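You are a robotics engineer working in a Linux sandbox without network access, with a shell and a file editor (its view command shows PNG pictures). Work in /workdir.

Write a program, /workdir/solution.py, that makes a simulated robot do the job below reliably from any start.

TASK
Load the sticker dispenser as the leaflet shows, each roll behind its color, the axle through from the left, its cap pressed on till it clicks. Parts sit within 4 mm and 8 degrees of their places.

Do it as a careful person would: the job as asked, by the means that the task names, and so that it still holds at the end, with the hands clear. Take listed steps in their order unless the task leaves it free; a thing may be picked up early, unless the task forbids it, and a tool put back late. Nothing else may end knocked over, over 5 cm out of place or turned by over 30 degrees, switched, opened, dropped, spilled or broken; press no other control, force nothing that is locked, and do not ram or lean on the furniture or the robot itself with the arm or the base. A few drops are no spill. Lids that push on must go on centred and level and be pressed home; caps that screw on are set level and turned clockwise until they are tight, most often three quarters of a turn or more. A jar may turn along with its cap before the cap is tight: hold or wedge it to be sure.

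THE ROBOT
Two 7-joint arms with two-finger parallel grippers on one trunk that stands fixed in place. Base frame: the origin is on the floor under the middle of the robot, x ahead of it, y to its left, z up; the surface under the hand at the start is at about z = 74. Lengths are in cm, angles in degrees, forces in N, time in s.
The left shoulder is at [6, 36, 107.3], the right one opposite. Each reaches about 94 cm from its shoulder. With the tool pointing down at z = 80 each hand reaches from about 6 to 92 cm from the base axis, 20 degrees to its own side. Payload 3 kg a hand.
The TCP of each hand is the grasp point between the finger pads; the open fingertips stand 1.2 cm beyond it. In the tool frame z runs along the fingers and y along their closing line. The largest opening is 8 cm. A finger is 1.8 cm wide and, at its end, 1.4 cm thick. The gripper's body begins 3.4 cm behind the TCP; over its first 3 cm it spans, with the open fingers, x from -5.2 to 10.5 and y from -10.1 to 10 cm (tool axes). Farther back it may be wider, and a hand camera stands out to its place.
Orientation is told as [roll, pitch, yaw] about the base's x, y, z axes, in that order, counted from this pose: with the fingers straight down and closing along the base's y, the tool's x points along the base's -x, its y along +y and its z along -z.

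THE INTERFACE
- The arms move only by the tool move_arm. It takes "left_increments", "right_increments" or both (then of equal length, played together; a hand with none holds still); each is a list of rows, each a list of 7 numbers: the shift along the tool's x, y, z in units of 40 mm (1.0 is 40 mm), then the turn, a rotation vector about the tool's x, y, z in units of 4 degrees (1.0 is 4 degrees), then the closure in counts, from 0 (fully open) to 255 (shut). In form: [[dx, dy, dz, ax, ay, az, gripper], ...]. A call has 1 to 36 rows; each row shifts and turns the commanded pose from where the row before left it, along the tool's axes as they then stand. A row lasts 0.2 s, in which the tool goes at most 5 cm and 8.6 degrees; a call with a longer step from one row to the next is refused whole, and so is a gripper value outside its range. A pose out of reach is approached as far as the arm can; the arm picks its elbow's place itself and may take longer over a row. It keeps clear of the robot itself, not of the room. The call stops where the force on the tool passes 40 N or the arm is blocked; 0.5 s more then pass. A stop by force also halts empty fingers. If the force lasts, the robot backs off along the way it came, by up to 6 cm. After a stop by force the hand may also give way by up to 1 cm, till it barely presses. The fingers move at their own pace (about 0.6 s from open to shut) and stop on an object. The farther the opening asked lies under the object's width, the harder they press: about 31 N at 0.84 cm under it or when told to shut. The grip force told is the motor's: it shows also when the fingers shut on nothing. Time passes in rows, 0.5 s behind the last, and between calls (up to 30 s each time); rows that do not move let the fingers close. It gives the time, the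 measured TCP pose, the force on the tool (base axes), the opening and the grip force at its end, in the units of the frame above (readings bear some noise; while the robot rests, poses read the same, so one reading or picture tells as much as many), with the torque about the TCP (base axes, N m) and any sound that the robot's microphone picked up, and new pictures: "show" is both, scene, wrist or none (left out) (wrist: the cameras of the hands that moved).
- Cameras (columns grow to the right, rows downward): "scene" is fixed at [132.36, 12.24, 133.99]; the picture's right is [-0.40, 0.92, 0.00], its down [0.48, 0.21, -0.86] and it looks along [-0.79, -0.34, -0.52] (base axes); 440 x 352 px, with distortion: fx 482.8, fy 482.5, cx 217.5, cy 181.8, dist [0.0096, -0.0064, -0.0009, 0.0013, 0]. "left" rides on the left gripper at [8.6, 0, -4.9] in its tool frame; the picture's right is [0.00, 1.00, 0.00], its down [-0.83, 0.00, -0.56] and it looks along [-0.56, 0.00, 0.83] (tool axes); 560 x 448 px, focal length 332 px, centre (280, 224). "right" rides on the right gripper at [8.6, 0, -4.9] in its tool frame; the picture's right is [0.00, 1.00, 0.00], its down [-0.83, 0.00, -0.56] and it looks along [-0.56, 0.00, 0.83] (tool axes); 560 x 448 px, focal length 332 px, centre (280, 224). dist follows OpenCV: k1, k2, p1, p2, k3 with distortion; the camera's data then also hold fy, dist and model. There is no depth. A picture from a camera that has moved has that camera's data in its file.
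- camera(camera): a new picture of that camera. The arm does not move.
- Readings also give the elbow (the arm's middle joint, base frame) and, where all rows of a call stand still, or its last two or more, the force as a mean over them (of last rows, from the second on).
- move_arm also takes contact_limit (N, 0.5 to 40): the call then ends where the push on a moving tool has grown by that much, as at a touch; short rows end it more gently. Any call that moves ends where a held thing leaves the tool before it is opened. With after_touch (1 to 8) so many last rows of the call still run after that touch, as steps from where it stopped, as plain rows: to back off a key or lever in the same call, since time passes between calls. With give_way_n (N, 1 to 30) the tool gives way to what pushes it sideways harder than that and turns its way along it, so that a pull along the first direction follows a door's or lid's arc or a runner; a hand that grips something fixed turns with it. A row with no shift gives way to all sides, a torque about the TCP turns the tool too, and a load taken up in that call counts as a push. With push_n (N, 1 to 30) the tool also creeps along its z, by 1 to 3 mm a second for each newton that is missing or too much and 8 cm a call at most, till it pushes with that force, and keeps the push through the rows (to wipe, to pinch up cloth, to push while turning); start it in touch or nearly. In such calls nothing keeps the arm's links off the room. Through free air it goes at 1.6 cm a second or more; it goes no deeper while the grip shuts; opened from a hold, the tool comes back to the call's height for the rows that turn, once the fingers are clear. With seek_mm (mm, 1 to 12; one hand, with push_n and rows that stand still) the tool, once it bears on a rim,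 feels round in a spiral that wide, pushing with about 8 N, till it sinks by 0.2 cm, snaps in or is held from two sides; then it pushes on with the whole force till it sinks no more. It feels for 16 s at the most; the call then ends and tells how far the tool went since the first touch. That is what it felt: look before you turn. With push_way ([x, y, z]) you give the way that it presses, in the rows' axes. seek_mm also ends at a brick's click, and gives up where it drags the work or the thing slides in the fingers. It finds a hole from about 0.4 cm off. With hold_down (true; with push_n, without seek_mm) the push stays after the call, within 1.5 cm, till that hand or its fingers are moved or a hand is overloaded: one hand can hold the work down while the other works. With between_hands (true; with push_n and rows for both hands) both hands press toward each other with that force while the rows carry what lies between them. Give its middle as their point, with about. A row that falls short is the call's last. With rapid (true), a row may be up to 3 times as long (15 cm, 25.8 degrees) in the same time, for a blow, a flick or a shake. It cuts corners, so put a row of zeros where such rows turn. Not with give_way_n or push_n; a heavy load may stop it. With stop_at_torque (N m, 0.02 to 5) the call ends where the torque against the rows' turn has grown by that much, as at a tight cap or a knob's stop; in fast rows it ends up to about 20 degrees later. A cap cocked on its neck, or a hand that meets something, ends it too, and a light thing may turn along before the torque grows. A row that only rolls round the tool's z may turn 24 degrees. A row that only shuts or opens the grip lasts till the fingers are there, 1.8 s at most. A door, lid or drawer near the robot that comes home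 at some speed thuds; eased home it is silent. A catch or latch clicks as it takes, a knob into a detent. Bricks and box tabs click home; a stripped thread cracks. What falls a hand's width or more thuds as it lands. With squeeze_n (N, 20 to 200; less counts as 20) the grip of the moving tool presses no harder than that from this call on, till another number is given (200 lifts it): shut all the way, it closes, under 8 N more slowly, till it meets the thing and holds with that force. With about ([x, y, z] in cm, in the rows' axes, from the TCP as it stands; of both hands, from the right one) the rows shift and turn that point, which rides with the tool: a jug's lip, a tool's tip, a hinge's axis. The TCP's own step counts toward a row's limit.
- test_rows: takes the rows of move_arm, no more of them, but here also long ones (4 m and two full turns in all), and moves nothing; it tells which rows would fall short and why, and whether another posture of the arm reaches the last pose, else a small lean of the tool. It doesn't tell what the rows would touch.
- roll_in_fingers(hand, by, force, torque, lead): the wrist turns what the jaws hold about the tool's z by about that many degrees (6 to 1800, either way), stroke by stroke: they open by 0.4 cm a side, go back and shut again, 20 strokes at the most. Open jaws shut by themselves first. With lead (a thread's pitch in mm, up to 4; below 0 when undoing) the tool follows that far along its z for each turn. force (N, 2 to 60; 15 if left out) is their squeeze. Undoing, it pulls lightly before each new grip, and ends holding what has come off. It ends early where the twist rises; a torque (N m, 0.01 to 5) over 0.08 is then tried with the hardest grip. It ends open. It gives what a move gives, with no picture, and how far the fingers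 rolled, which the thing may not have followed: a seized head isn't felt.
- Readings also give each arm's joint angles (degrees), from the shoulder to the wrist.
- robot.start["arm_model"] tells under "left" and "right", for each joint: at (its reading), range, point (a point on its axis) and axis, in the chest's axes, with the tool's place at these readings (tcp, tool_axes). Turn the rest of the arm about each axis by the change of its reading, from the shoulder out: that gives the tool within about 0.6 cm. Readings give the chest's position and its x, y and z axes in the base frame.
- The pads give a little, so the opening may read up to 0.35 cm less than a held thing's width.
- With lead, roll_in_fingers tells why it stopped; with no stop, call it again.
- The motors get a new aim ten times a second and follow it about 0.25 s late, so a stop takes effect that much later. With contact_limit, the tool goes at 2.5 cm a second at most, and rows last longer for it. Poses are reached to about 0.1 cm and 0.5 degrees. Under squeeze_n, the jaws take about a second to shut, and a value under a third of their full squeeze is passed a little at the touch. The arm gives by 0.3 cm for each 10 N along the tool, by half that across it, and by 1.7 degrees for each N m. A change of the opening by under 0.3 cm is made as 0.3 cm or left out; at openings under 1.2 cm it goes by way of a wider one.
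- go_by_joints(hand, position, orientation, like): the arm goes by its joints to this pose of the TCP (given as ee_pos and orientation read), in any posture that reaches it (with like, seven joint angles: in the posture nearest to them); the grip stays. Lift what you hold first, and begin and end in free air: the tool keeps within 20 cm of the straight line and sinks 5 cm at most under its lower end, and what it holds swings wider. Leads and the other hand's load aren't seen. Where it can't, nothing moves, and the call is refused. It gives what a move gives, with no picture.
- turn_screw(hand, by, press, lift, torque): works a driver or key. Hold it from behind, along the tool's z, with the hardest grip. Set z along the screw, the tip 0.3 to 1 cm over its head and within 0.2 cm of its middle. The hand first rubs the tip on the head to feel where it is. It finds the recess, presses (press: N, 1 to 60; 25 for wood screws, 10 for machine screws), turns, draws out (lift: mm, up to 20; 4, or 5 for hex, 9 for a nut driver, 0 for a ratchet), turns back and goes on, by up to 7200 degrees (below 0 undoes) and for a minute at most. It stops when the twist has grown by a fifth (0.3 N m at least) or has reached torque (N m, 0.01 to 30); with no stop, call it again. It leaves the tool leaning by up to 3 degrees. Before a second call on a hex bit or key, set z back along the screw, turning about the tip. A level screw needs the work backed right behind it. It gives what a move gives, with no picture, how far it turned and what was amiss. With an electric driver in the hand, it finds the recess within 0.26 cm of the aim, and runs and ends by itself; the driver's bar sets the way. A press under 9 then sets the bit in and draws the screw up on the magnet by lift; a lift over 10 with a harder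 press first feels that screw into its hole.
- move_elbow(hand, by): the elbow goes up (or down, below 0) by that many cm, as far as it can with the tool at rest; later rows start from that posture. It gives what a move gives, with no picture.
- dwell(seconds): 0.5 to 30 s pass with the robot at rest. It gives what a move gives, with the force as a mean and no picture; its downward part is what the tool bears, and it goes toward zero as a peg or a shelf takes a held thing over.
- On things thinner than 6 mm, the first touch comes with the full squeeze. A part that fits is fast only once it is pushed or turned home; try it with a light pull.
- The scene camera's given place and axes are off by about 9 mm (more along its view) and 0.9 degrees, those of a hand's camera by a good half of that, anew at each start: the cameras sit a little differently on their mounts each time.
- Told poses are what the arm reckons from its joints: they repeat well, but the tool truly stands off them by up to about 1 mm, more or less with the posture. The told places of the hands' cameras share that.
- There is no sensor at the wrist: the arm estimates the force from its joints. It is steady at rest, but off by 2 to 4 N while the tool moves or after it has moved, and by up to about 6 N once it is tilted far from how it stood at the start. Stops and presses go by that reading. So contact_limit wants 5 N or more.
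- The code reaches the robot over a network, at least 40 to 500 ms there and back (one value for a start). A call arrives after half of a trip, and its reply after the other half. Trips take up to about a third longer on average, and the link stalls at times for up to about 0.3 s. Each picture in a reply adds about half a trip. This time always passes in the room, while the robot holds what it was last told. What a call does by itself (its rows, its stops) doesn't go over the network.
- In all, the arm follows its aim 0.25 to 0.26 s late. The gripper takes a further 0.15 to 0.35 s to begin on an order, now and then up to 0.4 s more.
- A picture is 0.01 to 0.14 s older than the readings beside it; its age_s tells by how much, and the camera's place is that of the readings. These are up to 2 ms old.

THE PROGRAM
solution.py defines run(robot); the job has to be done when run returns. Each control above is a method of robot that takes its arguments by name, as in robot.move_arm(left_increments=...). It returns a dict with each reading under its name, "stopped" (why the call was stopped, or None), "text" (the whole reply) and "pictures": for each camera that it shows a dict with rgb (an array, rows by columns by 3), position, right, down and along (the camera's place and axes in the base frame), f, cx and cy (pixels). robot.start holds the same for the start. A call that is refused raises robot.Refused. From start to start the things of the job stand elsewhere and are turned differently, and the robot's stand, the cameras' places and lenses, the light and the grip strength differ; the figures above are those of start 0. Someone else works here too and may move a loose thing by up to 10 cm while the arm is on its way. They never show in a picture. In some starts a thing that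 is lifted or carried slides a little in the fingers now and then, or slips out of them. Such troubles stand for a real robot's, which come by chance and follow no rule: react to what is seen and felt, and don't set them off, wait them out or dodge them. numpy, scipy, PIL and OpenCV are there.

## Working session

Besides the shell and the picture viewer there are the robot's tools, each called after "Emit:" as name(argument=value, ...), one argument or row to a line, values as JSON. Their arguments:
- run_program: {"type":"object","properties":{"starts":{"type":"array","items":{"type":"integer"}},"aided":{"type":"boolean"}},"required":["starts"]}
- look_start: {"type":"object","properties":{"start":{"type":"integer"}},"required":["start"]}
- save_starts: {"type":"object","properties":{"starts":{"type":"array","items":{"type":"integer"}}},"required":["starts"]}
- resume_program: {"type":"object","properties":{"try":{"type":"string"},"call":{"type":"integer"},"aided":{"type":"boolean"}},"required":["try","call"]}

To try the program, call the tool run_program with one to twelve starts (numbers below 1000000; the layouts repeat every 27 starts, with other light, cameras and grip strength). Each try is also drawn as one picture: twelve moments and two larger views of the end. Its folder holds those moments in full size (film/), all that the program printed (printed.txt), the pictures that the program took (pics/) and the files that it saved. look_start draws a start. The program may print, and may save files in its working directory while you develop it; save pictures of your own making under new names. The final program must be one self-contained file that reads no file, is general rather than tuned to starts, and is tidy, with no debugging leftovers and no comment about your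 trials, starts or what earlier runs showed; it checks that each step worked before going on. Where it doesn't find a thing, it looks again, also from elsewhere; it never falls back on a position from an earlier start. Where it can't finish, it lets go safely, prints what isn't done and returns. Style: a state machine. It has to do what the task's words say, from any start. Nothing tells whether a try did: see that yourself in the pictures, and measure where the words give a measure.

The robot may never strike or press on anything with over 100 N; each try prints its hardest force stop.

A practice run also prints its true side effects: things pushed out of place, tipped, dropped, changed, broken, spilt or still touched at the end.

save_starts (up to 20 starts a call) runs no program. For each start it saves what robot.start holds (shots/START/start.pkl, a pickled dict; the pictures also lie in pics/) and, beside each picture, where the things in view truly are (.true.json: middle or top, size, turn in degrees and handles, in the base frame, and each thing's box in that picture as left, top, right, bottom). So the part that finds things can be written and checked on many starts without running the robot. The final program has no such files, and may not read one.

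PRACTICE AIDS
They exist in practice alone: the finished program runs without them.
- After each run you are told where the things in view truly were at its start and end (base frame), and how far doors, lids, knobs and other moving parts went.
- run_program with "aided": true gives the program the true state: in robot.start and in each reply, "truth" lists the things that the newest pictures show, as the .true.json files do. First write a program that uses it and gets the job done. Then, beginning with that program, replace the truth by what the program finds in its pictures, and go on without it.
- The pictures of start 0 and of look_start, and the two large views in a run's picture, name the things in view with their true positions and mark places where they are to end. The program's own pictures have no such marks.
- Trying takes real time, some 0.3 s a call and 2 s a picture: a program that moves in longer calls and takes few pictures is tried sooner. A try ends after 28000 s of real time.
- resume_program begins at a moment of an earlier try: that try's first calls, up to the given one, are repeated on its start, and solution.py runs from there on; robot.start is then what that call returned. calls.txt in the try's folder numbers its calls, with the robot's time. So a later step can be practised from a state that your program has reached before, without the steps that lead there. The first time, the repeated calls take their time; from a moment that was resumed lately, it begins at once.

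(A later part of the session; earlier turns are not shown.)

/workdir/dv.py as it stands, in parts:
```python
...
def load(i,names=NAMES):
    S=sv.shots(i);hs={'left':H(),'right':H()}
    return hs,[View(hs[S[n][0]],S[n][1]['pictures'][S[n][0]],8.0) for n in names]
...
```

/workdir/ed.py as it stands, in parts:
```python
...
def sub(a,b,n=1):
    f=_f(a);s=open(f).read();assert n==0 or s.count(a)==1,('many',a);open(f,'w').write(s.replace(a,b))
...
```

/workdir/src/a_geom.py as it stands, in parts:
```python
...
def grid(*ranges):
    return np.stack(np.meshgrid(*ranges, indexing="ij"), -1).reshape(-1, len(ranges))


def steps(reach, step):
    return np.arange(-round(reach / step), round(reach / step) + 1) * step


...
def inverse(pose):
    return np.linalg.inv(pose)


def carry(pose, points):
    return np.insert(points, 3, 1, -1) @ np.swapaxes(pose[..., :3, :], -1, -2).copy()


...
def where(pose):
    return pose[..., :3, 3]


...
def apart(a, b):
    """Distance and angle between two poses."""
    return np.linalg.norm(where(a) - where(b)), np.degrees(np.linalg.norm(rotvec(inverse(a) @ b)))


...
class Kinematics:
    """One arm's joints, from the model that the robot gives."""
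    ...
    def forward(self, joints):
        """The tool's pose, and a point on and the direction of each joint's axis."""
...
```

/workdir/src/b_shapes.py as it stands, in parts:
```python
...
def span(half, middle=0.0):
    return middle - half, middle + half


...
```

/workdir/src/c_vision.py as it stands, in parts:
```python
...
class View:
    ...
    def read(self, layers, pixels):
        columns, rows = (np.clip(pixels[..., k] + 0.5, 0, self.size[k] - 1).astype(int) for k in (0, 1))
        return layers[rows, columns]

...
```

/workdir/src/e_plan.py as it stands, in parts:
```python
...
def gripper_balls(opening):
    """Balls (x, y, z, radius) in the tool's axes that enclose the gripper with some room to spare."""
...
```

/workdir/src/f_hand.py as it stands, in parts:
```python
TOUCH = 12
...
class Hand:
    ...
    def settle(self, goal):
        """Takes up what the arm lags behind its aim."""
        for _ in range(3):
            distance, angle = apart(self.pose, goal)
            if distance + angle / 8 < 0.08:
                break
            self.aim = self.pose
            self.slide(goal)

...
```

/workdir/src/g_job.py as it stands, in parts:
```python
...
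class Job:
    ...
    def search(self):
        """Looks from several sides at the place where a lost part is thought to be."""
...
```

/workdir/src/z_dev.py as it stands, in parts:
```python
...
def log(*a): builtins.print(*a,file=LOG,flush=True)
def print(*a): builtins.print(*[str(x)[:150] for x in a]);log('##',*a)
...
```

```bash
cd /workdir && grep -n -B14 -A12 "Setback\|##" runs/044_start523/log.txt | cut -c1-200 | head -70; echo ======; grep -n -B10 -A10 "Setback\|##" runs/044_start528/log.txt | cut -c1-200 | head -60
```

```text
78-  73 go l 144.0 [78.06, 0.9, 89.79] F [-1.2, -0.6, -0.2] g 7.9 [27, 58, -1, 55, -2, 63, -147]  
79-TRACK 8 appr right plate  0.32 moved [ 0.14 -0.06  0.  ] [0.  0.  0.4] err [ 0.09 -0.13  0.  ] yaw 0.7 tilt -0.0/0 
80-GRASP
81-  76 mo l 146.7 [77.91, 0.92, 89.79] F [0.4, -0.4, -0.3] g 7.9   
82-  77 mo l 147.7 [77.91, 0.92, 89.77] F [0.5, -0.3, -0.4] g 7.9   
83-  78 mo l 152.0 [77.9, 0.95, 80.84] F [0.0, -0.4, 1.1] g 7.9   
84-  79 mo l 153.0 [77.98, 0.87, 80.7] F [0.0, 0.4, 0.4] g 7.9   
85-  80 mo l 153.9 [77.95, 0.96, 80.81] F [-0.5, -0.3, -0.5] g 7.9   
86-  81 mo l 154.9 [77.82, 0.9, 80.82] F [-0.5, -0.3, -1.2] g 7.9   
87-  82 mo l 156.8 [77.79, 0.94, 80.78] F [-0.9, 0.1, 0.1] g 6.99   
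88-  83 mo l 158.8 [77.83, 0.96, 89.79] F [-0.1, 0.1, -1.9] g 6.99   
89-  84 mo l 159.9 [77.82, 0.87, 92.75] F [-0.6, -0.2, -0.8] g 6.99   
90-CARRY
91-  85 go l 165.0 [61.82, -12.01, 90.43] F [0.1, 0.5, -1.0] g 1.48 [40, 47, 0, 71, 2, 66, 23] stopped (left hand): the held thing left the tool 
92:## Setback in CARRY: stopped (left hand): the held thing left the tool; the commanded pose is now the measured one
93-RECOVER
94-  87 mo l 167.2 [61.82, -12.04, 90.44] F [0.6, 0.1, -0.4] g 0.0   
95-  88 mo l 168.2 [61.82, -12.04, 90.44] F [0.6, 0.1, -0.5] g 0.0   
96-  89 mo l 169.2 [61.81, -12.05, 91.34] F [0.2, -0.2, -0.9] g 0.0   
97-SEARCH
98-  90 go l 172.4 [41.99, 30.06, 129.97] F [-0.6, -1.3, 1.1] g 0.0 [10, -32, 0, 116, 0, 96, 9]  
99-  92 go r 175.8 [54.79, -11.99, 97.07] F [1.6, 0.9, -0.4] g 8.01 [21, 9, 4, 121, 3, 56, 24]  
100-  95 go r 180.5 [61.83, -19.14, 97.1] F [0.4, 1.0, -1.5] g 8.01 [15, 14, 4, 116, -9, 53, -66]  
101-  98 go r 185.3 [68.85, -12.01, 97.11] F [-0.5, 0.7, -1.3] g 8.01 [18, 24, 3, 102, -5, 48, -155]  
102-  101 go r 191.9 [42.01, -27.98, 129.97] F [2.1, 0.0, -1.4] g 8.01 [12, -31, 1, 116, 0, 96, 12]  
103-  103 go l 196.1 [61.82, -5.03, 97.03] F [-0.8, 0.8, 0.4] g 0.0 [37, 33, 1, 85, -7, 66, -49]  
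104-  105 mo l 199.0 [61.85, -4.98, 97.04] F [-0.5, 0.8, 0.8] g 7.96   
--
219-TRACK 30 carr frame  0.32 moved [ 0.17 -0.17 -0.  ] [0.  0.  0.2] err [ 0.03 -0.06 -0.01] yaw 0.8 tilt -0.0/0 
220-  190 mo l 336.9 [63.71, -12.6, 87.0] F [-0.6, -0.6, -0.3] g 5.54   
221-INSERT
222-  191 mo l 337.8 [63.72, -12.59, 87.0] F [-0.5, -0.6, -0.3] g 5.54   
223-  192 mo l 341.9 [63.69, -12.58, 79.49] F [-0.6, -0.1, -0.2] g 5.54   
224-RELEASE
225-  193 mo l 343.2 [63.69, -12.58, 79.48] F [-0.7, -0.1, 0.6] g 6.63   
226-  194 mo l 345.2 [63.69, -12.61, 88.48] F [0.8, -0.1, -0.1] g 6.63   
227-VERIFY
228-  195 mo l 346.2 [63.68, -12.61, 88.46] F [0.7, -0.1, 0.2] g 6.63   
229-  196 mo l 347.6 [63.68, -12.61, 88.47] F [0.7, -0.1, 0.1] g 8.01   
230-TRACK 31 veri frame  0.33 moved [ 0.03 -0.02 -0.  ] [ 0.   0.  -0.1] err [ 0.05 -0.08 -0.01] yaw 0.7 tilt -0.0/0 
231-TRACK 32 veri red roll  0.11 moved [ 0. -0.  0.] [-0. -0. -0.] err [ 0.09 -0.05 -0.06] yaw 0.8 tilt -0.0/90 
232-TRACK 33 veri red roll  0.21 moved [-0.05 -0.06  0.06] [-0.  -0.3  0.1] err [ 0.04 -0.11  0.01] yaw 0.9 tilt 0.3/90 
233:## Setback in VERIFY: the red roll is not to be seen in its place
234-RECOVER
235-  198 mo l 349.1 [63.68, -12.61, 88.47] F [0.7, -0.2, 0.2] g 8.01   
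236-SEARCH
237-  199 go l 352.3 [41.99, 30.01, 130.0] F [0.6, 0.2, -0.3] g 8.01 [10, -32, 0, 116, 0, 96, 9]  
238-  201 go r 355.8 [56.58, -12.56, 97.12] F [0.6, -1.3, -0.4] g 8.01 [20, 12, 4, 118, 2, 57, 23]  
239-  204 go r 360.6 [63.6, -19.67, 97.07] F [0.4, 0.7, -2.7] g 8.01 [16, 16, 2, 112, -8, 54, -68]  
240-  207 go r 365.3 [70.69, -12.61, 97.06] F [1.3, -1.1, -1.6] g 8.01 [18, 27, 2, 98, -4, 48, -157]  
241-  210 go r 371.8 [41.99, -27.99, 130.0] F [0.2, 0.9, -2.0] g 8.01 [11, -31, 1, 115, 0, 96, 12]  
242-  212 go l 376.1 [63.6, -5.55, 97.02] F [-1.7, -0.1, -0.1] g 8.01 [35, 37, 2, 79, -7, 68, -50]  
243-LOCATE 34 red roll 4 0.50 [0.43, 0.4, 0.31, 0.3, 0.04, 0.42, 0.29, 0.04, 0.5, [0.6]] err [-0.13 -0.04 -0.06] yaw 0.6 tilt -1.6/90 [ 63.46 -12.51  78.35]
244-SEARCH
245-PLAN
--
395-  334 mo r 597.9 [58.74, -16.18, 79.56] F [2.6, -1.8, -1.1] g 1.3   
396-HELD 52 inse guide bar 0.45 err [-0.06  0.09  0.15] yaw 0.6 tilt -0.2/0
397-RELEASE
398-  336 mo r 599.9 [58.65, -16.07, 79.48] F [0.7, -0.4, -0.8] g 1.72   
399-  337 mo r 601.9 [58.67, -16.15, 88.47] F [0.9, 1.5, -2.9] g 1.72   
400-VERIFY
401-  338 mo r 602.9 [58.67, -16.14, 88.45] F [0.9, 1.5, -2.9] g 1.72   
402-  339 mo r 604.6 [58.67, -16.14, 88.45] F [0.9, 1.4, -2.8] g 8.01   
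403-TRACK 53 veri frame  0.36 moved [ 0.04 -0.02 -0.  ] [ 0.   0.  -0.1] err [ 0.07  0.05 -0.01] yaw 0.2 tilt -0.0/0 
404-TRACK 54 veri guide bar  0.38 moved [-0.26  0.03  0.58] [ 0.   3.9 -0.2] err [-0.27 -0.    0.55] yaw 0.1 tilt -3.9/0 
405-TRACK 55 veri guide bar  0.41 moved [ 0.23 -0.02 -0.49] [-0.3 -3.3  0.2] err [-0.04 -0.02  0.06] yaw 0.3 tilt -0.6/0 
406-PLAN
407-STAND_CLEAR
408-  341 go r 607.5 [41.99, -27.99, 129.94] F [0.8, 2.0, -1.3] g 8.01 [13, -31, -1, 116, 0, 96, 13]  
======
12-PLAN
13-PLANNED frame right  3 [ 60.12 -23.61  76.68] -> [ 53.74 -22.97  74.  ] -20 24s
14-APPROACH
15-  25 go l 61.5 [42.02, 29.98, 130.06] F [1.7, 1.7, -0.7] g 8.01 [9, -32, 0, 116, 0, 96, 9]  
16-  27 go r 65.0 [60.15, -23.64, 85.73] F [-1.2, -0.9, 0.6] g 8.01 [13, 20, 0, 126, 0, 33, -58]  
17-TRACK 0 appr frame  0.53 moved [-0.12  0.04 -0.  ] [ 0.  -0.   0.1] err [-0.05 -0.05 -0.  ] yaw -0.5 tilt 0.0/0 
18-GRASP
19-  30 mo r 67.2 [60.18, -23.51, 85.71] F [-1.4, -1.4, 0.1] g 8.01   
20-  31 mo r 68.2 [60.18, -23.5, 85.7] F [-1.4, -1.4, 0.0] g 6.4   
21-  32 mo r 72.3 [60.29, -23.54, 78.01] F [-0.7, -0.1, -0.3] g 6.4  row 18 (right hand): TOUCH, as far along as the tool got 
22:## Setback in GRASP: the right hand met something on its way
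23-RECOVER
24-  33 mo r 73.0 [60.16, -23.49, 78.03] F [0.1, -0.3, -0.7] g 6.4   
25-  34 mo r 74.8 [60.1, -23.48, 85.7] F [-0.9, -0.6, -0.5] g 6.4   
26-  35 mo r 75.8 [60.09, -23.47, 88.68] F [-2.4, -1.7, -1.7] g 6.4   
27-SEARCH
28-  36 go r 78.3 [51.8, -23.02, 97.06] F [-0.4, -0.6, -1.0] g 6.4 [18, -1, -2, 134, 2, 53, 14]  
29-  38 mo r 80.6 [51.82, -23.02, 97.06] F [-0.4, -0.5, -0.9] g 8.01   
30-  40 go r 83.7 [58.82, -30.06, 97.12] F [-1.4, -0.9, 0.4] g 8.01 [12, 5, -4, 128, -9, 48, -76]  
31-  43 go r 87.8 [65.95, -23.05, 97.09] F [-1.7, -2.5, -0.8] g 8.01 [12, 15, 1, 117, -2, 42, -166]  
32-  46 go r 96.2 [58.8, -16.01, 97.03] F [0.6, -1.6, 0.3] g 8.01 [24, 9, -5, 124, 10, 46, 102]  
--
378-  311 mo r 530.2 [52.71, -26.16, 88.58] F [0.2, 0.1, -3.1] g 1.71   
379-VERIFY
380-  312 mo r 531.0 [52.72, -26.16, 88.54] F [0.1, 0.1, -3.1] g 1.71   
381-  313 mo r 532.6 [52.72, -26.18, 88.53] F [0.1, 0.2, -2.9] g 8.01   
382-TRACK 52 veri frame  0.37 moved [ 0.01 -0.01 -0.  ] [ 0.  0. -0.] err [ 0.    0.03 -0.01] yaw 0.4 tilt -0.0/0 
383-TRACK 53 veri guide bar  0.38 moved [ 0.07 -0.04  0.58] [-0.1 -5.3  0. ] err [ 0.18 -0.01  0.56] yaw 0.5 tilt 5.3/0 
384-TRACK 54 veri guide bar  0.47 moved [-0.13 -0.01 -0.55] [-0.   5.8 -0.1] err [ 0.04 -0.02  0.01] yaw 0.3 tilt -0.5/0 
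385-PLAN
386-STAND_CLEAR
387-  315 go r 535.3 [41.94, -28.04, 130.02] F [0.0, -0.3, -1.9] g 8.01 [12, -31, 0, 116, 0, 96, 12]  
388:## The dispenser is loaded.
```

View /workdir/runs/044_start531/p214.png

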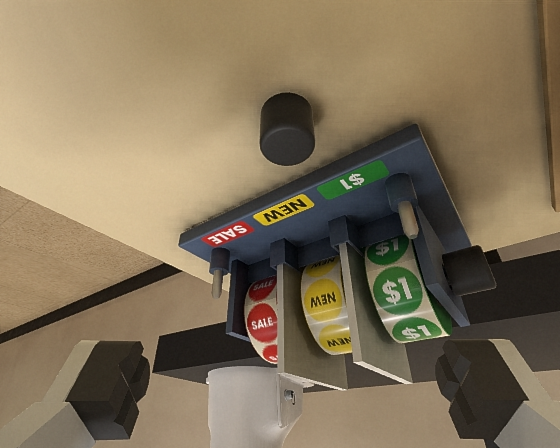

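```bash
cd /workdir && cat src/z_dev.py | head -70; cat src/b_shapes.py
```

```text
import pickle,time,traceback,builtins
np.set_printoptions(suppress=True,precision=2,linewidth=220)
LOG=open('log.txt','w');REC=[];LAST={}
def log(*a): builtins.print(*a,file=LOG,flush=True)
def print(*a): builtins.print(*[str(x)[:150] for x in a]);log('##',*a)
class Spy:
    def __init__(s,r): s.r=r;s.start=r.start;s.Refused=r.Refused;s.n=0
    def __getattr__(s,k):
        def call(**a):
            try: r=getattr(s.r,k)(**a)
            except s.Refused as e: log('  REFUSED',k,str(e)[:200]);raise
            s.n+=1
            if k=='camera': LAST.update(truth=r.get('truth',[]),pic=r['pictures'][a['camera']],n=s.n)
            elif k!='dwell':
                for h in ('left','right'):
                    if h+'_increments' in a or a.get('hand')==h:
                        log(f'  {s.n}',k[:2],h[0],r['time_s'],r[h+'_ee_pos'],'F',r[h+'_wrist_force'],'g',r[h+'_finger_gap'],[round(v) for v in r[h+'_joint angles']] if k[0]=='g' else '',(r['stopped'] or '').replace('the force on the tool changed by as much as was asked','TOUCH').replace('; the commanded pose is now the measured one','').replace("; the commanded pose now lies on the row's line",'').replace('stopped in ','')[:90],r.get('heard') or '')
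            return r
        return call
_look=Hand.look
def look(h):
    v=_look(h);v.raw=dict(pic={k:x for k,x in LAST['pic'].items() if k!='rgb'},truth=LAST['truth'],gap=v.gap,side=h.side,n=LAST['n']);cv2.imwrite('p%d.png'%LAST['n'],LAST['pic']['rgb'][...,::-1]);return v
Hand.look=look
def _wrap(cls,name):
    f=getattr(cls,name)
    def g(self,*a,**k):
        t=time.process_time()
        try: return f(self,*a,**k)
        finally:
            c=self.choice
            if name=='plan' and c and c.origin is None and c.part.pose is not None: log('PLANNED',c.part.name,c.hand.side,'' if c.placing is c.part.fitting else 'turn%s'%[k for k,t in enumerate(c.part.turnings) if t is c.placing],[g is c.grasp for g in c.placing.grasps].index(True),where(c.pick),'->',where(c.site),round(float(heading(c.site))),'%.0fs'%(time.process_time()-t))
    setattr(cls,name,lambda self,*a,**k:(log(name.upper()),LAST.update(state=name,job=self),g(self,*a,**k))[2])
for st in State:
    if st is not State.END: _wrap(Job,st.name.lower())
WORD={'frame':'frame','left plate':'plate','right plate':'plate','axle':'dispenser axle','cap':'cap','guide bar':'bar','leaflet':'leaflet',**{c+' roll':c for c in BAYS}}
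def _err(thing,view,truth=None):
    T=[t for t in truth or view.raw['truth'] if WORD[thing.name] in t['name']]
    if thing.pose is None: return 'none '+str([(t['centre'],t['yaw'],t['tilt']) for t in T])
    P=thing.placed(view)@shift(0,0,3*(thing.name=='frame'))
    if not T: return 'at %s %.1f tilt %.1f'%(where(P),heading(P),np.degrees(np.arcsin(P[2,0])))
    t=min(T,key=lambda t:np.linalg.norm(t['centre']-where(P)))
    return 'err %s yaw %.1f tilt %.1f/%s'%(P[:3,:3].T@(where(P)-t['centre']),(heading(P)-t['yaw']+45)%90-45,np.degrees(np.arcsin(np.clip(P[2,0],-1,1))),t.get('tilt'))
def _state(b): return dict(level=b.level,solids=[vars(s) for s in (b.holders,b.bounds,b.margins)],things=[(t.pose,t.hand and t.hand.side,getattr(t,'seated',0)) for t in b.things],hands={h.side:(h.mount.pose,h.table_colour) for h in LAST['job'].hands},state=LAST['state'])
_refit=Bench.refit
def refit(b,thing,poses,view,slack,*a):
    st=_state(b);p0=thing.pose;e0=_err(thing,view) if thing.hand else '';m=_refit(b,thing,poses,view,slack,*a)
    d=inverse(p0)@thing.pose
    log('TRACK',len(REC),LAST['state'][:4],thing.name,'held' if thing.hand else '','%.2f'%thing.mark,'moved',where(d),np.degrees(rotvec(d)).round(1),_err(thing,view),'PRIOR '+e0 if e0 else '')
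    REC.append(dict(st,name=thing.name,views=[view.raw],result=thing.pose,mark=thing.mark,slack=slack))
    return m
Bench.refit=refit
_slid=Bench.regauge
def slid(b,p,v):
    st=_state(b);p0=p.pose;e0=_err(p,v);p.mark=0;_slid(b,p,v)
    log('HELD',len(REC),LAST['state'][:4],p.name,'%.2f'%p.mark,e0);REC.append(dict(st,name=p.name,views=[v.raw],result=p.pose,mark=p.mark,slack=IN_FINGERS))
    if p.pose is not p0: log('## SLID',p.name,'%.2f %.0f'%apart(p0,p.pose),_err(p,v),'PRIOR',e0)
Bench.regauge=slid
DROPS={};STOP=None
_carry=Job.carry;DROPPED=collections.Counter()
def _drop(job):
    c=job.choice;h=c.hand
    if 'rng' not in LAST: LAST['rng']=np.random.default_rng(int(sum(job.robot.start['left_ee_pos'])*100+job.robot.start['pictures']['left']['rgb'].sum()))
    rng=LAST['rng'];DROPPED[c.part]+=1
    if DROPPED[c.part]<=1+(c.part.name=='cap') and rng.random()<DROPS.get(c.part.name,0):
        goal=job.tool_poses()[0];t=max(0,rng.uniform(-.5,.3))
        j=h.joints*(1-t)+t*h.kinematics.solve(goal);p=h.kinematics.forward(j)[0] if t else raised(h.aim,-rng.uniform(1,7))
        job.travel(h,p) if t else h.slide(p)
        log('## DROP',c.part.name,round(t,2),where(p))


class Solids:
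    """Blocks and rods: a pose and half sizes for each. A rod lies along its own x."""

    def __init__(self, poses=(), halves=(), rods=()):
        self.poses = np.reshape(poses, (-1, 4, 4))
        self.halves = np.reshape(halves, (-1, 3))
        self.rods = np.array(rods, bool)

    def __add__(self, other):
        return Solids(np.r_[self.poses, other.poses], np.r_[self.halves, other.halves], np.r_[self.rods, other.rods])

    def at(self, pose):
        return Solids(pose @ self.poses, self.halves, self.rods)

    def __getitem__(self, chosen):
        return Solids(self.poses[chosen], self.halves[chosen], self.rods[chosen])

    def around(self, a, b, radius):
        """The solids that may come within radius of the line from a to b."""
        offsets, way = where(self.poses) - a, b - a
        offsets = offsets - np.clip(offsets @ way / (way @ way + 1e-9), 0, 1)[:, None] * way
        return self[np.linalg.norm(offsets, axis=1) < radius + np.linalg.norm(self.halves, axis=1)]

    def distance(self, points):
        """How far each point lies outside the nearest solid; below 0 inside."""
        least = np.full(points.shape[:-1], np.inf)
        for back, half, rod in zip(inverse(self.poses), self.halves, self.rods):
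            x, y, z = abs(coordinates(back, points))
            over = [x - half[0], np.hypot(y, z) - half[1]] if rod else [x - half[0], y - half[1], z - half[2]]
            outside = np.sqrt(sum(np.maximum(side, 0) ** 2 for side in over))
            least = np.minimum(least, outside + np.minimum(np.maximum.reduce(over), 0))
        return least

    def hide(self, points, eye):
        """Which points lie behind a solid, seen from the eye."""
        hidden = np.zeros(points.shape[:-1], bool)
        for back, half, rod in zip(inverse(self.poses), self.halves - 0.02, self.rods):
            start = coordinates(back, points)
            ray = coordinates(back, eye + np.zeros(points.shape[:-2] + (3,)))[..., None] - start + 1e-9
            enter, leave = 0, 1
            for k in range(1 if rod else 3):
                middle, spread = -start[k] / ray[k], half[k] / abs(ray[k])
                enter, leave = np.maximum(enter, middle - spread), np.minimum(leave, middle + spread)
            if rod:
                square = ray[1] ** 2 + ray[2] ** 2
                middle = -(start[1] * ray[1] + start[2] * ray[2]) / square
                spread = np.sqrt(np.maximum(middle ** 2 - (start[1] ** 2 + start[2] ** 2 - half[1] ** 2) / square, 0))
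                enter, leave = np.maximum(enter, middle - spread), np.minimum(leave, middle + spread)
            hidden |= leave > enter
        return hidden


def block(x, y, z):
    """The block that fills three ranges."""
    ends = np.array([x, y, z], float)
    return Solids(shift(*ends.mean(1)), np.ptp(ends, axis=1) / 2, [False])


def span(half, middle=0.0):
    return middle - half, middle + half


def circle(pose, radius, count=12):
    """Points round a pose's x."""
    return where(pose @ turn(X, np.arange(count) * 360 / count) @ shift(0, radius))


ALONG_Z = turn(Y, -90)


class Shape:
    """What a thing looks like: its solids, points along its edges, patches of known colour, and what covers these."""

    def __init__(self, step=0.5):
        self.step, self.solids, self.cover = step, Solids(), Solids()
        self.points, self.tangents = np.zeros((2, 0, 3))
        self.outlined, self.patches, self.bores = [], [], []

    def line(self, a, b):
        way = np.subtract(b, a)
        count = max(2, round(np.linalg.norm(way) / self.step))
        self.points = np.r_[self.points, a + np.linspace(0, 1, count + 2)[1:-1, None] * way]
        self.tangents = np.r_[self.tangents, np.tile(unit(way), (count, 1))]

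    def rectangle(self, x, y, z):
        corners = [(x[0], y[0], z), (x[1], y[0], z), (x[1], y[1], z), (x[0], y[1], z)]
        for k in range(4):
            self.line(corners[k - 1], corners[k])

    def ring(self, pose, radius, count=14):
        self.points = np.r_[self.points, circle(pose, radius, count)]
        self.tangents = np.r_[self.tangents, circle(attitude(pose) @ turn(X, 90), 1, count)]

    def box(self, x, y, z, foot=True):
        self.solids += block(x, y, z)
        for level in z if foot else z[1:]:
            self.rectangle(x, y, level)
        for corner in itertools.product(x, y):
            self.line((*corner, z[0]), (*corner, z[1]))

    def rod(self, pose, x, radius, rims=14):
        self.solids += Solids(pose @ shift(np.mean(x)), (np.ptp(x) / 2, radius, radius), [True])
        self.outlined.append((pose, np.linspace(*x, max(3, round(np.ptp(x) / self.step)) + 2)[1:-1], radius))
        for end in x if rims else ():
            self.ring(pose @ shift(end), radius, rims)

    def patch(self, tint, x, y, z, pose=shift()):
        self.patches.append((tint, carry(pose, grid(*map(np.atleast_1d, (x, y, z))))))

    def bore(self, mouth, face):
        """A dark hole that opens toward its mouth's -x, with points of the face beside it."""
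        self.bores.append((mouth, circle(mouth, 0.2), face))

    def take_in(self, solids):
        self.solids += solids
        self.cover += solids

    @property
    def radius(self):
        return np.linalg.norm(self.points, axis=1).mean()

    @property
    def outline(self):
        return self.edges(X + Y)[0]

    def edges(self, eye, every=1):
        """Points and directions of the edges, with the outlines that the rods show to the eye."""
        lead = eye.shape[:-1] + (1, 1)
        points, tangents = [np.tile(self.points[::every], lead)], [self.tangents[::every]]
        for pose, stations, radius in self.outlined:
            axis, ray, stations = pose[:3, 0], eye - where(pose), stations[every // 2::every]
            ray = ray - (ray @ axis)[..., None] * axis
            lean = np.minimum(radius / np.linalg.norm(ray, axis=-1, keepdims=True), 1)
            for side in (-1, 1):
                out = lean * unit(ray) + side * np.sqrt(1 - lean ** 2) * np.cross(axis, unit(ray))
                points.append(where(pose) + radius * out[..., None, :] + stations[:, None] * axis)
                tangents.append(np.tile(axis, (len(stations), 1)))
        return np.concatenate(points, -2), np.concatenate(tangents)


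# The dispenser's axes: x along the axle from the left to the right, y to the back, z up from the table.
# Each part's own axes are those that it has when it is in its place.
AXLE_Y, AXLE_Z, WALL_X, SLOT_X, PIN_X, PIN_Y = 1.4, 4.4, 6.05, 2.017, 5.8, -3.42
BAYS = {"green": -4.04, "yellow": 0.0, "red": 4.04}


def frame_shape():
    shape = Shape()
    shape.box(span(7.5), span(5.5), (0, 1.18), foot=False)
    shape.patch("blue", (0, -4, 4), (1.4, -3, 4.6), 1.5)
    shape.patch("table", span(9), span(7), 0)
    for side in (-1, 1):
        shape.box((side * 5.545, side * WALL_X), span(3.51, 1.41), (1.18, 6))
        shape.ring(shift(side * 5.545, AXLE_Y, AXLE_Z), 0.6)
        shape.ring(shift(side * WALL_X, AXLE_Y, AXLE_Z), 0.7)
        shape.box(span(0.54, side * SLOT_X), span(3.85, 1.41), (1.18, 2.8), foot=False)
        shape.rectangle(span(0.374, side * SLOT_X), span(3.71, 1.41), 2.8)
        post = shift(side * PIN_X, PIN_Y) @ ALONG_Z
        shape.rod(post, (1.18, 2.6), 0.59, rims=10)
        shape.rod(post, (2.6, 4.0), 0.28, rims=0)
        shape.ring(post @ shift(4.3), 0.18, 6)
        shape.solids += block(span(5.5), (AXLE_Y + side * 2.2, AXLE_Y + side * 2.43), (1.18, 2.4))
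    for tint, x in BAYS.items():
        shape.rectangle(span(1.68, x), span(0.63, -4.714), 1.18)
        shape.patch(tint, span(1.35, x), span(0.3, -4.714), 1.18)
        for y in span(2.43, AXLE_Y):
            shape.line((x - 1.3, y, 2.58), (x + 1.3, y, 2.58))
    return shape


def plate_shape(tint):
    shape = Shape()
    shape.box(span(0.2), span(3.5), span(3.7))
    for x in span(0.2):
        shape.ring(shift(x, 0, -0.5), 0.72, 18)
    shape.patch(tint, 0, (0, -2.7, 2.7), (1.7, 2.8))
    shape.patch("pale", 0, (0, -1.5, 1.5, -3, 3), 3.65)
    return shape


def roll_shape(tint):
    shape = Shape()
    shape.rod(shift(), span(1.25), 2.8, rims=28)
    for x in span(1.25):
        shape.ring(shift(x), 1.25)
    shape.patch(tint, (0, -0.8, 0.8), (0, -1.5, 1.5), (0, -1.5, 1.5))
    return shape


def axle_shape():
    shape = Shape(0.7)
    shape.rod(shift(), (-7.58, -5.83), 1.1)
    shape.rod(shift(), (-5.83, 6.9), 0.5, rims=0)
    shape.patch("metal", (-4, -2, 0, 2, 4, 6), 0, 0)
    shape.patch("black", (-6.7, -6.3, -7.1), span(0.5), 0)
    return shape


def cap_shape():
    shape = Shape(0.4)
    shape.rod(shift(), span(1.0), 1.1, rims=20)
    shape.bore(shift(-1), circle(shift(-1), 0.8))
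    shape.patch("black", (0, -0.5, 0.5), span(0.5), span(0.5))
    shape.patch("table", 0, span(2), span(2))
    return shape


def bar_shape():
    shape = Shape()
    shape.box(span(6.6), span(0.7), span(0.7))
    for x, z in itertools.product(span(PIN_X), span(0.7)):
        mouth = shift(x, 0, z) @ turn(Y, 90 * np.sign(z))
        shape.ring(mouth, 0.39)
        shape.bore(mouth, grid(span(0.2, 0.82 * x), steps(0.3, 0.3), [z]))
    shape.patch("metal or grey", (0, -1.6, 1.6, -3.2, 3.2, -4.8, 4.8), 0, 0)
    shape.patch("table", (-7, 0, 7), span(2.2), 0)
    return shape


def leaflet_shape():
    """The leaflet, from the middle of its foot; it leans back toward +y."""
    shape, board = Shape(1.5), shift(0, 0, 0.45) @ turn(X, 60)
    for x in (-21, -10.1, 0, 10.1, 21):
        shape.line(*carry(board, np.array([(x, 1, 0), (x, 25, 0)])))
    for y in (0, 13.7, 30.1):
        shape.line(*carry(board, np.array([(-21, y, 0), (21, y, 0)])))
    for x in (0, -19.5, 19.5):
        shape.patch("pale", span(0.5, x), (1.5, 12.5), 0, board)
    shape.patch("table", steps(18, 9), -1.5, 0)
    for x in span(24):
        shape.patch("table", x, (1, 3, 5), 0)
    shape.solids = block(span(21), (0, 30.1), (-0.5, 0)).at(board) + block(span(20), (9, 19), (0, 14))
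    return shape


def table_edge_shape():
    shape = Shape(1.2)
    shape.line((-30, 0, 0), (30, 0, 0))
    shape.patch("table", steps(25, 5), 1, 0)
    return shape
```

```bash
cd /workdir && cat src/a_geom.py; sed -n 215,225p runs/044_start531/calls.txt | cut -c1-400
```

```text
import collections
import contextlib
import dataclasses
import enum
import functools
import itertools
import operator

import cv2
import numpy as np
from scipy import ndimage
from scipy.spatial.transform import Rotation

# Lengths are in cm, angles in degrees. A pose is a 4 x 4 matrix; most helpers take stacks of them.

X, Y, Z = AXES = np.eye(3)
FIRST = operator.itemgetter(0)


def unit(v):
    return v / (np.linalg.norm(v, axis=-1, keepdims=True) + 1e-12)


def grid(*ranges):
    return np.stack(np.meshgrid(*ranges, indexing="ij"), -1).reshape(-1, len(ranges))


def steps(reach, step):
    return np.arange(-round(reach / step), round(reach / step) + 1) * step


def shift(x=0.0, y=0.0, z=0.0):
    offset = np.stack(np.broadcast_arrays(x, y, z), -1)
    pose = np.tile(np.eye(4), offset.shape[:-1] + (1, 1))
    pose[..., :3, 3] = offset
    return pose


def turn(axis, angle):
    angle = np.radians(np.asarray(angle, float))[..., None, None]
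    cross = np.zeros((4, 4))
    cross[:3, :3] = np.cross(AXES, axis)
    return np.eye(4) + np.sin(angle) * cross + (1 - np.cos(angle)) * (cross @ cross)


def twist(offset, rotvec):
    pose = shift(*np.transpose(offset))
    pose[..., :3, :3] = Rotation.from_rotvec(rotvec).as_matrix()
    return pose


def raised(pose, height):
    return shift(0, 0, height) @ pose


def attitude(pose):
    return shift(*-where(pose)) @ pose


def inverse(pose):
    return np.linalg.inv(pose)


def carry(pose, points):
    return np.insert(points, 3, 1, -1) @ np.swapaxes(pose[..., :3, :], -1, -2).copy()


def coordinates(pose, points):
    """Like carry for a single pose, but with x, y and z as three arrays."""
    return (pose[:3, :3] @ points.reshape(-1, 3).T + pose[:3, 3:]).reshape((3,) + points.shape[:-1])


def where(pose):
    return pose[..., :3, 3]


def rotvec(pose):
    return Rotation.from_matrix(pose[..., :3, :3]).as_rotvec()


def heading(pose):
    return np.degrees(np.arctan2(pose[..., 1, 0], pose[..., 0, 0]))


def apart(a, b):
    """Distance and angle between two poses."""
    return np.linalg.norm(where(a) - where(b)), np.degrees(np.linalg.norm(rotvec(inverse(a) @ b)))


def within(a, b, distance, angle):
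    return max(np.divide(apart(a, b), (distance, angle))) < 1


def between(a, b, count):
    """Poses along the straight way from a (left out) to b."""
    spin = rotvec(inverse(a) @ b)
    return np.array([shift(*(where(b) - where(a)) * t) @ a @ twist(0 * X, spin * t)
                     for t in np.arange(1, count + 1) / count])


FINGERS_DOWN = turn(Y, 180)


class Kinematics:
    """One arm's joints, from the model that the robot gives."""

    def __init__(self, start, side):
        model = start["arm_model"][side]
        self.chest = shift(*start["chest position"])
        self.chest[:3, :3] = np.transpose(start["chest axes"])
        self.axes = unit(np.array(model["axis"]))
        self.mirror = np.sign(self.axes[0, 2])
        self.points = np.array(model["point"])
        self.at = np.array(model["at"])
        self.low, self.high = np.transpose(model["range"])
        self.tool = shift(*model["tcp"])
        self.tool[:3, :3] = Rotation.from_matrix(np.transpose(model["tool_axes"])).as_matrix()
        self.shoulder = carry(self.chest, self.points[:1])[0]

    def forward(self, joints):
        """The tool's pose, and a point on and the direction of each joint's axis."""
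        link, points, axes = np.tile(self.chest, joints.shape[:-1] + (1, 1)), [], []
        for j, (axis, point) in enumerate(zip(self.axes, self.points)):
            points.append(link[..., :3, :3] @ point + where(link))
            axes.append(link[..., :3, :3] @ axis)
            step = turn(axis, joints[..., j] - self.at[j])
            step[..., :3, 3] = point - step[..., :3, :3] @ point
            link = link @ step
        return link @ self.tool, np.stack(points, -2), np.stack(axes, -2)

    def step(self, joints, goal, free=np.ones(7)):
        """The least change of the free joints that brings the tool toward goal, and the miss before it."""
        tool, points, axes = self.forward(joints)
        swing = 0.5 * np.cross(tool[..., :3, :3], goal[..., :3, :3], axis=-2).sum(-1)
        miss = np.concatenate([(where(goal) - where(tool)) / 30, swing], -1)
        slope = np.concatenate([np.cross(axes, where(tool)[..., None, :] - points) / 30, axes], -1) * free[:, None]
        normal = np.swapaxes(slope, -1, -2) @ slope + 1e-4 * np.eye(6)
        change = np.degrees(slope @ np.linalg.solve(normal, miss[..., None]))[..., 0]
        change /= np.maximum(1, abs(change).max(-1, keepdims=True) / 25)
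        return joints + change, 30 * np.linalg.norm(miss, axis=-1)

    def solve(self, goals):
        """Joints that reach the goals with the elbow straight above the arm; NaN where there are none."""
        reach = where(goals) - 20 * goals[..., :3, 2] - self.shoulder
        stretch = np.clip((np.linalg.norm(reach, axis=-1) - 40) / 40, 0, 1)
        joints = np.array([0, 0, 0, 140, 0, 45, -45]) + stretch[..., None] * [0, 50, 0, -70, 0, 10, 0]
        joints[..., 0] = np.degrees(np.arctan2(reach[..., 1], reach[..., 0])) * self.mirror
        tool, _, axes = self.forward(joints)
        local = inverse(tool) @ goals
        roll = np.degrees(np.arctan2(local[..., 1, 0] - local[..., 0, 1], local[..., 0, 0] + local[..., 1, 1]))
        joints[..., 6] += roll * np.sign((axes[..., 6, :] * tool[..., :3, 2]).sum(-1))
        for _ in range(12):
            joints, miss = self.step(joints, goals, np.arange(7) != 2)
        middle = (self.low[6] + self.high[6]) / 2
        joints[..., 6] = (joints[..., 6] - middle + 180) % 360 - 180 + middle
        return np.where(miss[..., None] < 0.05, joints, np.nan)
215 402.7 s go_by_joints
216 404.0 s dwell
217 405.4 s move_arm
218 409.8 s move_arm
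219 410.8 s move_arm
220 411.8 s move_arm
221 412.8 s move_arm
222 414.1 s move_arm
223 415.5 s move_arm
224 417.7 s move_arm
225 419.0 s move_arm
```

```bash
cd /workdir && cat > t67.py <<'E'
import pickle,numpy as np,glob
exec(''.join(open('src/'+f).read() for f in 'a_geom.py b_shapes.py c_vision.py d_bench.py e_plan.py'.split()))
np.set_printoptions(suppress=True,precision=2,linewidth=200)
R=pickle.load(open('runs/044_start531/rec.pkl','rb'))
R=R if isinstance(R,list) else R
print(type(R), len(R))
rec=R if isinstance(R,list) else (R['rec'] if isinstance(R,dict) else R[0])
r=rec[36]
start=pickle.load(open(sorted(glob.glob('shots/*/start.pkl'))[0],'rb'))
K=Kinematics(start,'right')
T=K.forward(np.array([35, 28, 1, 115, 31, 45, -121.]))[0]
print(T)
T[:3,3]=[51.07,2.34,76.01]
names='frame'.split()
for k,(p,h,s) in enumerate(r['things']): print(k, None if p is None else where(p), s)
F=r['things'][0][0]
for k,(p,h,s) in enumerate(r['things']):
    if p is not None and abs(where(p)[2]-78.9)<.15:
        c=carry(inverse(T)@p,grid([0],span(3.5),[3.7]));print('plate',k,c)
        b=gripper_balls(4.0);print((np.linalg.norm(c[:,None]-b[:,:3],axis=-1)-b[:,3]).min(1))
for k,(p,h,s) in enumerate(r['things']):
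    if p is not None and np.linalg.norm(where(p)[:2]-[41.87,4.79])<.5 and where(p)[2]<74.5:
        print('walls',carry(inverse(T)@p,grid(span(5.8),span(3.5,1.4),[6])));print('pins',carry(inverse(T)@p,grid(span(5.8),[-3.42],[4.3])));print('base',carry(inverse(T)@p,grid(steps(7.5,2.5),[-5.5],[1.18])))
E
python t67.py
```

```text
<class 'list'> 51
[[ 0.63 -0.73 -0.27 50.82]
 [-0.68 -0.69  0.27  2.02]
 [-0.38  0.01 -0.93 84.67]
 [ 0.    0.    0.    1.  ]]
0 [41.87  4.79 73.99] False
1 [ 67.55 -24.06  73.82] 0
2 None True
3 None True
4 None True
5 None True
6 None True
7 None True
8 [50.92  2.31 75.  ] False
9 [67.94 12.31 74.7 ] False
walls [[ -3.56   7.04  -2.77]
 [ -7.59  12.5   -1.07]
 [-11.98  -0.22   0.56]
 [-16.01   5.25   2.26]]
pins [[ -2.16   5.99  -1.52]
 [-10.58  -1.26   1.82]]
base [[ 1.45  5.4   0.38]
 [-0.37  3.83  1.1 ]
 [-2.18  2.27  1.82]
 [-3.99  0.71  2.53]
 [-5.81 -0.86  3.25]
 [-7.62 -2.42  3.97]
 [-9.44 -3.98  4.69]]
```

```bash
cd /workdir && cp -r src old/src_ctx12 && cat ed.py && cat > q.py <<'E'
from ed import *
sub('''        """Takes up what the arm lags behind its aim."""
        for _ in range(3):
            distance, angle = apart(self.pose, goal)
            if distance + angle / 8 < 0.08:
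''','''        """Takes up what the arm lags behind its aim, unless something holds it back."""
        for _ in range(3):
            distance, angle = apart(self.pose, goal)
            if distance + angle / 8 < 0.08 or np.linalg.norm(self.force) > 0.75 * TOUCH:
''')
E
python q.py; grep -n -A8 "def settle" src/f_hand.py
# how often is the force at rest over 9 N, outside PRESS and DRAG?
python - <<'E'
import glob,re,numpy as np,collections
C=collections.Counter();N=0
for f in glob.glob('/workdir/runs/04*/log.txt'):
    s=''
    for l in open(f):
        if re.fullmatch(r'[A-Z_]+\n',l): s=l.strip()
        m=re.search(r' F \[(.*?)\]',l)
        if m and s not in('PRESS','DRAG'):
            N+=1;v=np.linalg.norm([float(x) for x in m.group(1).split(',')])
            if v>9: C[s]+=1
print(N,C)
E
```

```text
import glob
def _f(a):
    fs=[f for f in sorted(glob.glob('src/*.py')) if a in open(f).read()];assert len(fs)==1,(fs,a);return fs[0]
def sub(a,b,n=1):
    f=_f(a);s=open(f).read();assert n==0 or s.count(a)==1,('many',a);open(f,'w').write(s.replace(a,b))
def cut(a,z,b):
    f=_f(a);s=open(f).read();assert s.count(a)==1,('many',a);i=s.index(a);j=s.index(z,i+1) if z else len(s);open(f,'w').write(s[:i]+b+s[j:])
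68:    def settle(self, goal):
69-        """Takes up what the arm lags behind its aim, unless something holds it back."""
70-        for _ in range(3):
71-            distance, angle = apart(self.pose, goal)
72-            if distance + angle / 8 < 0.08 or np.linalg.norm(self.force) > 0.75 * TOUCH:
73-                break
74-            self.aim = self.pose
75-            self.slide(goal)
76-
8627 Counter({'INSERT': 116, 'GRASP': 80, 'CARRY': 34, 'RELEASE': 4})
```

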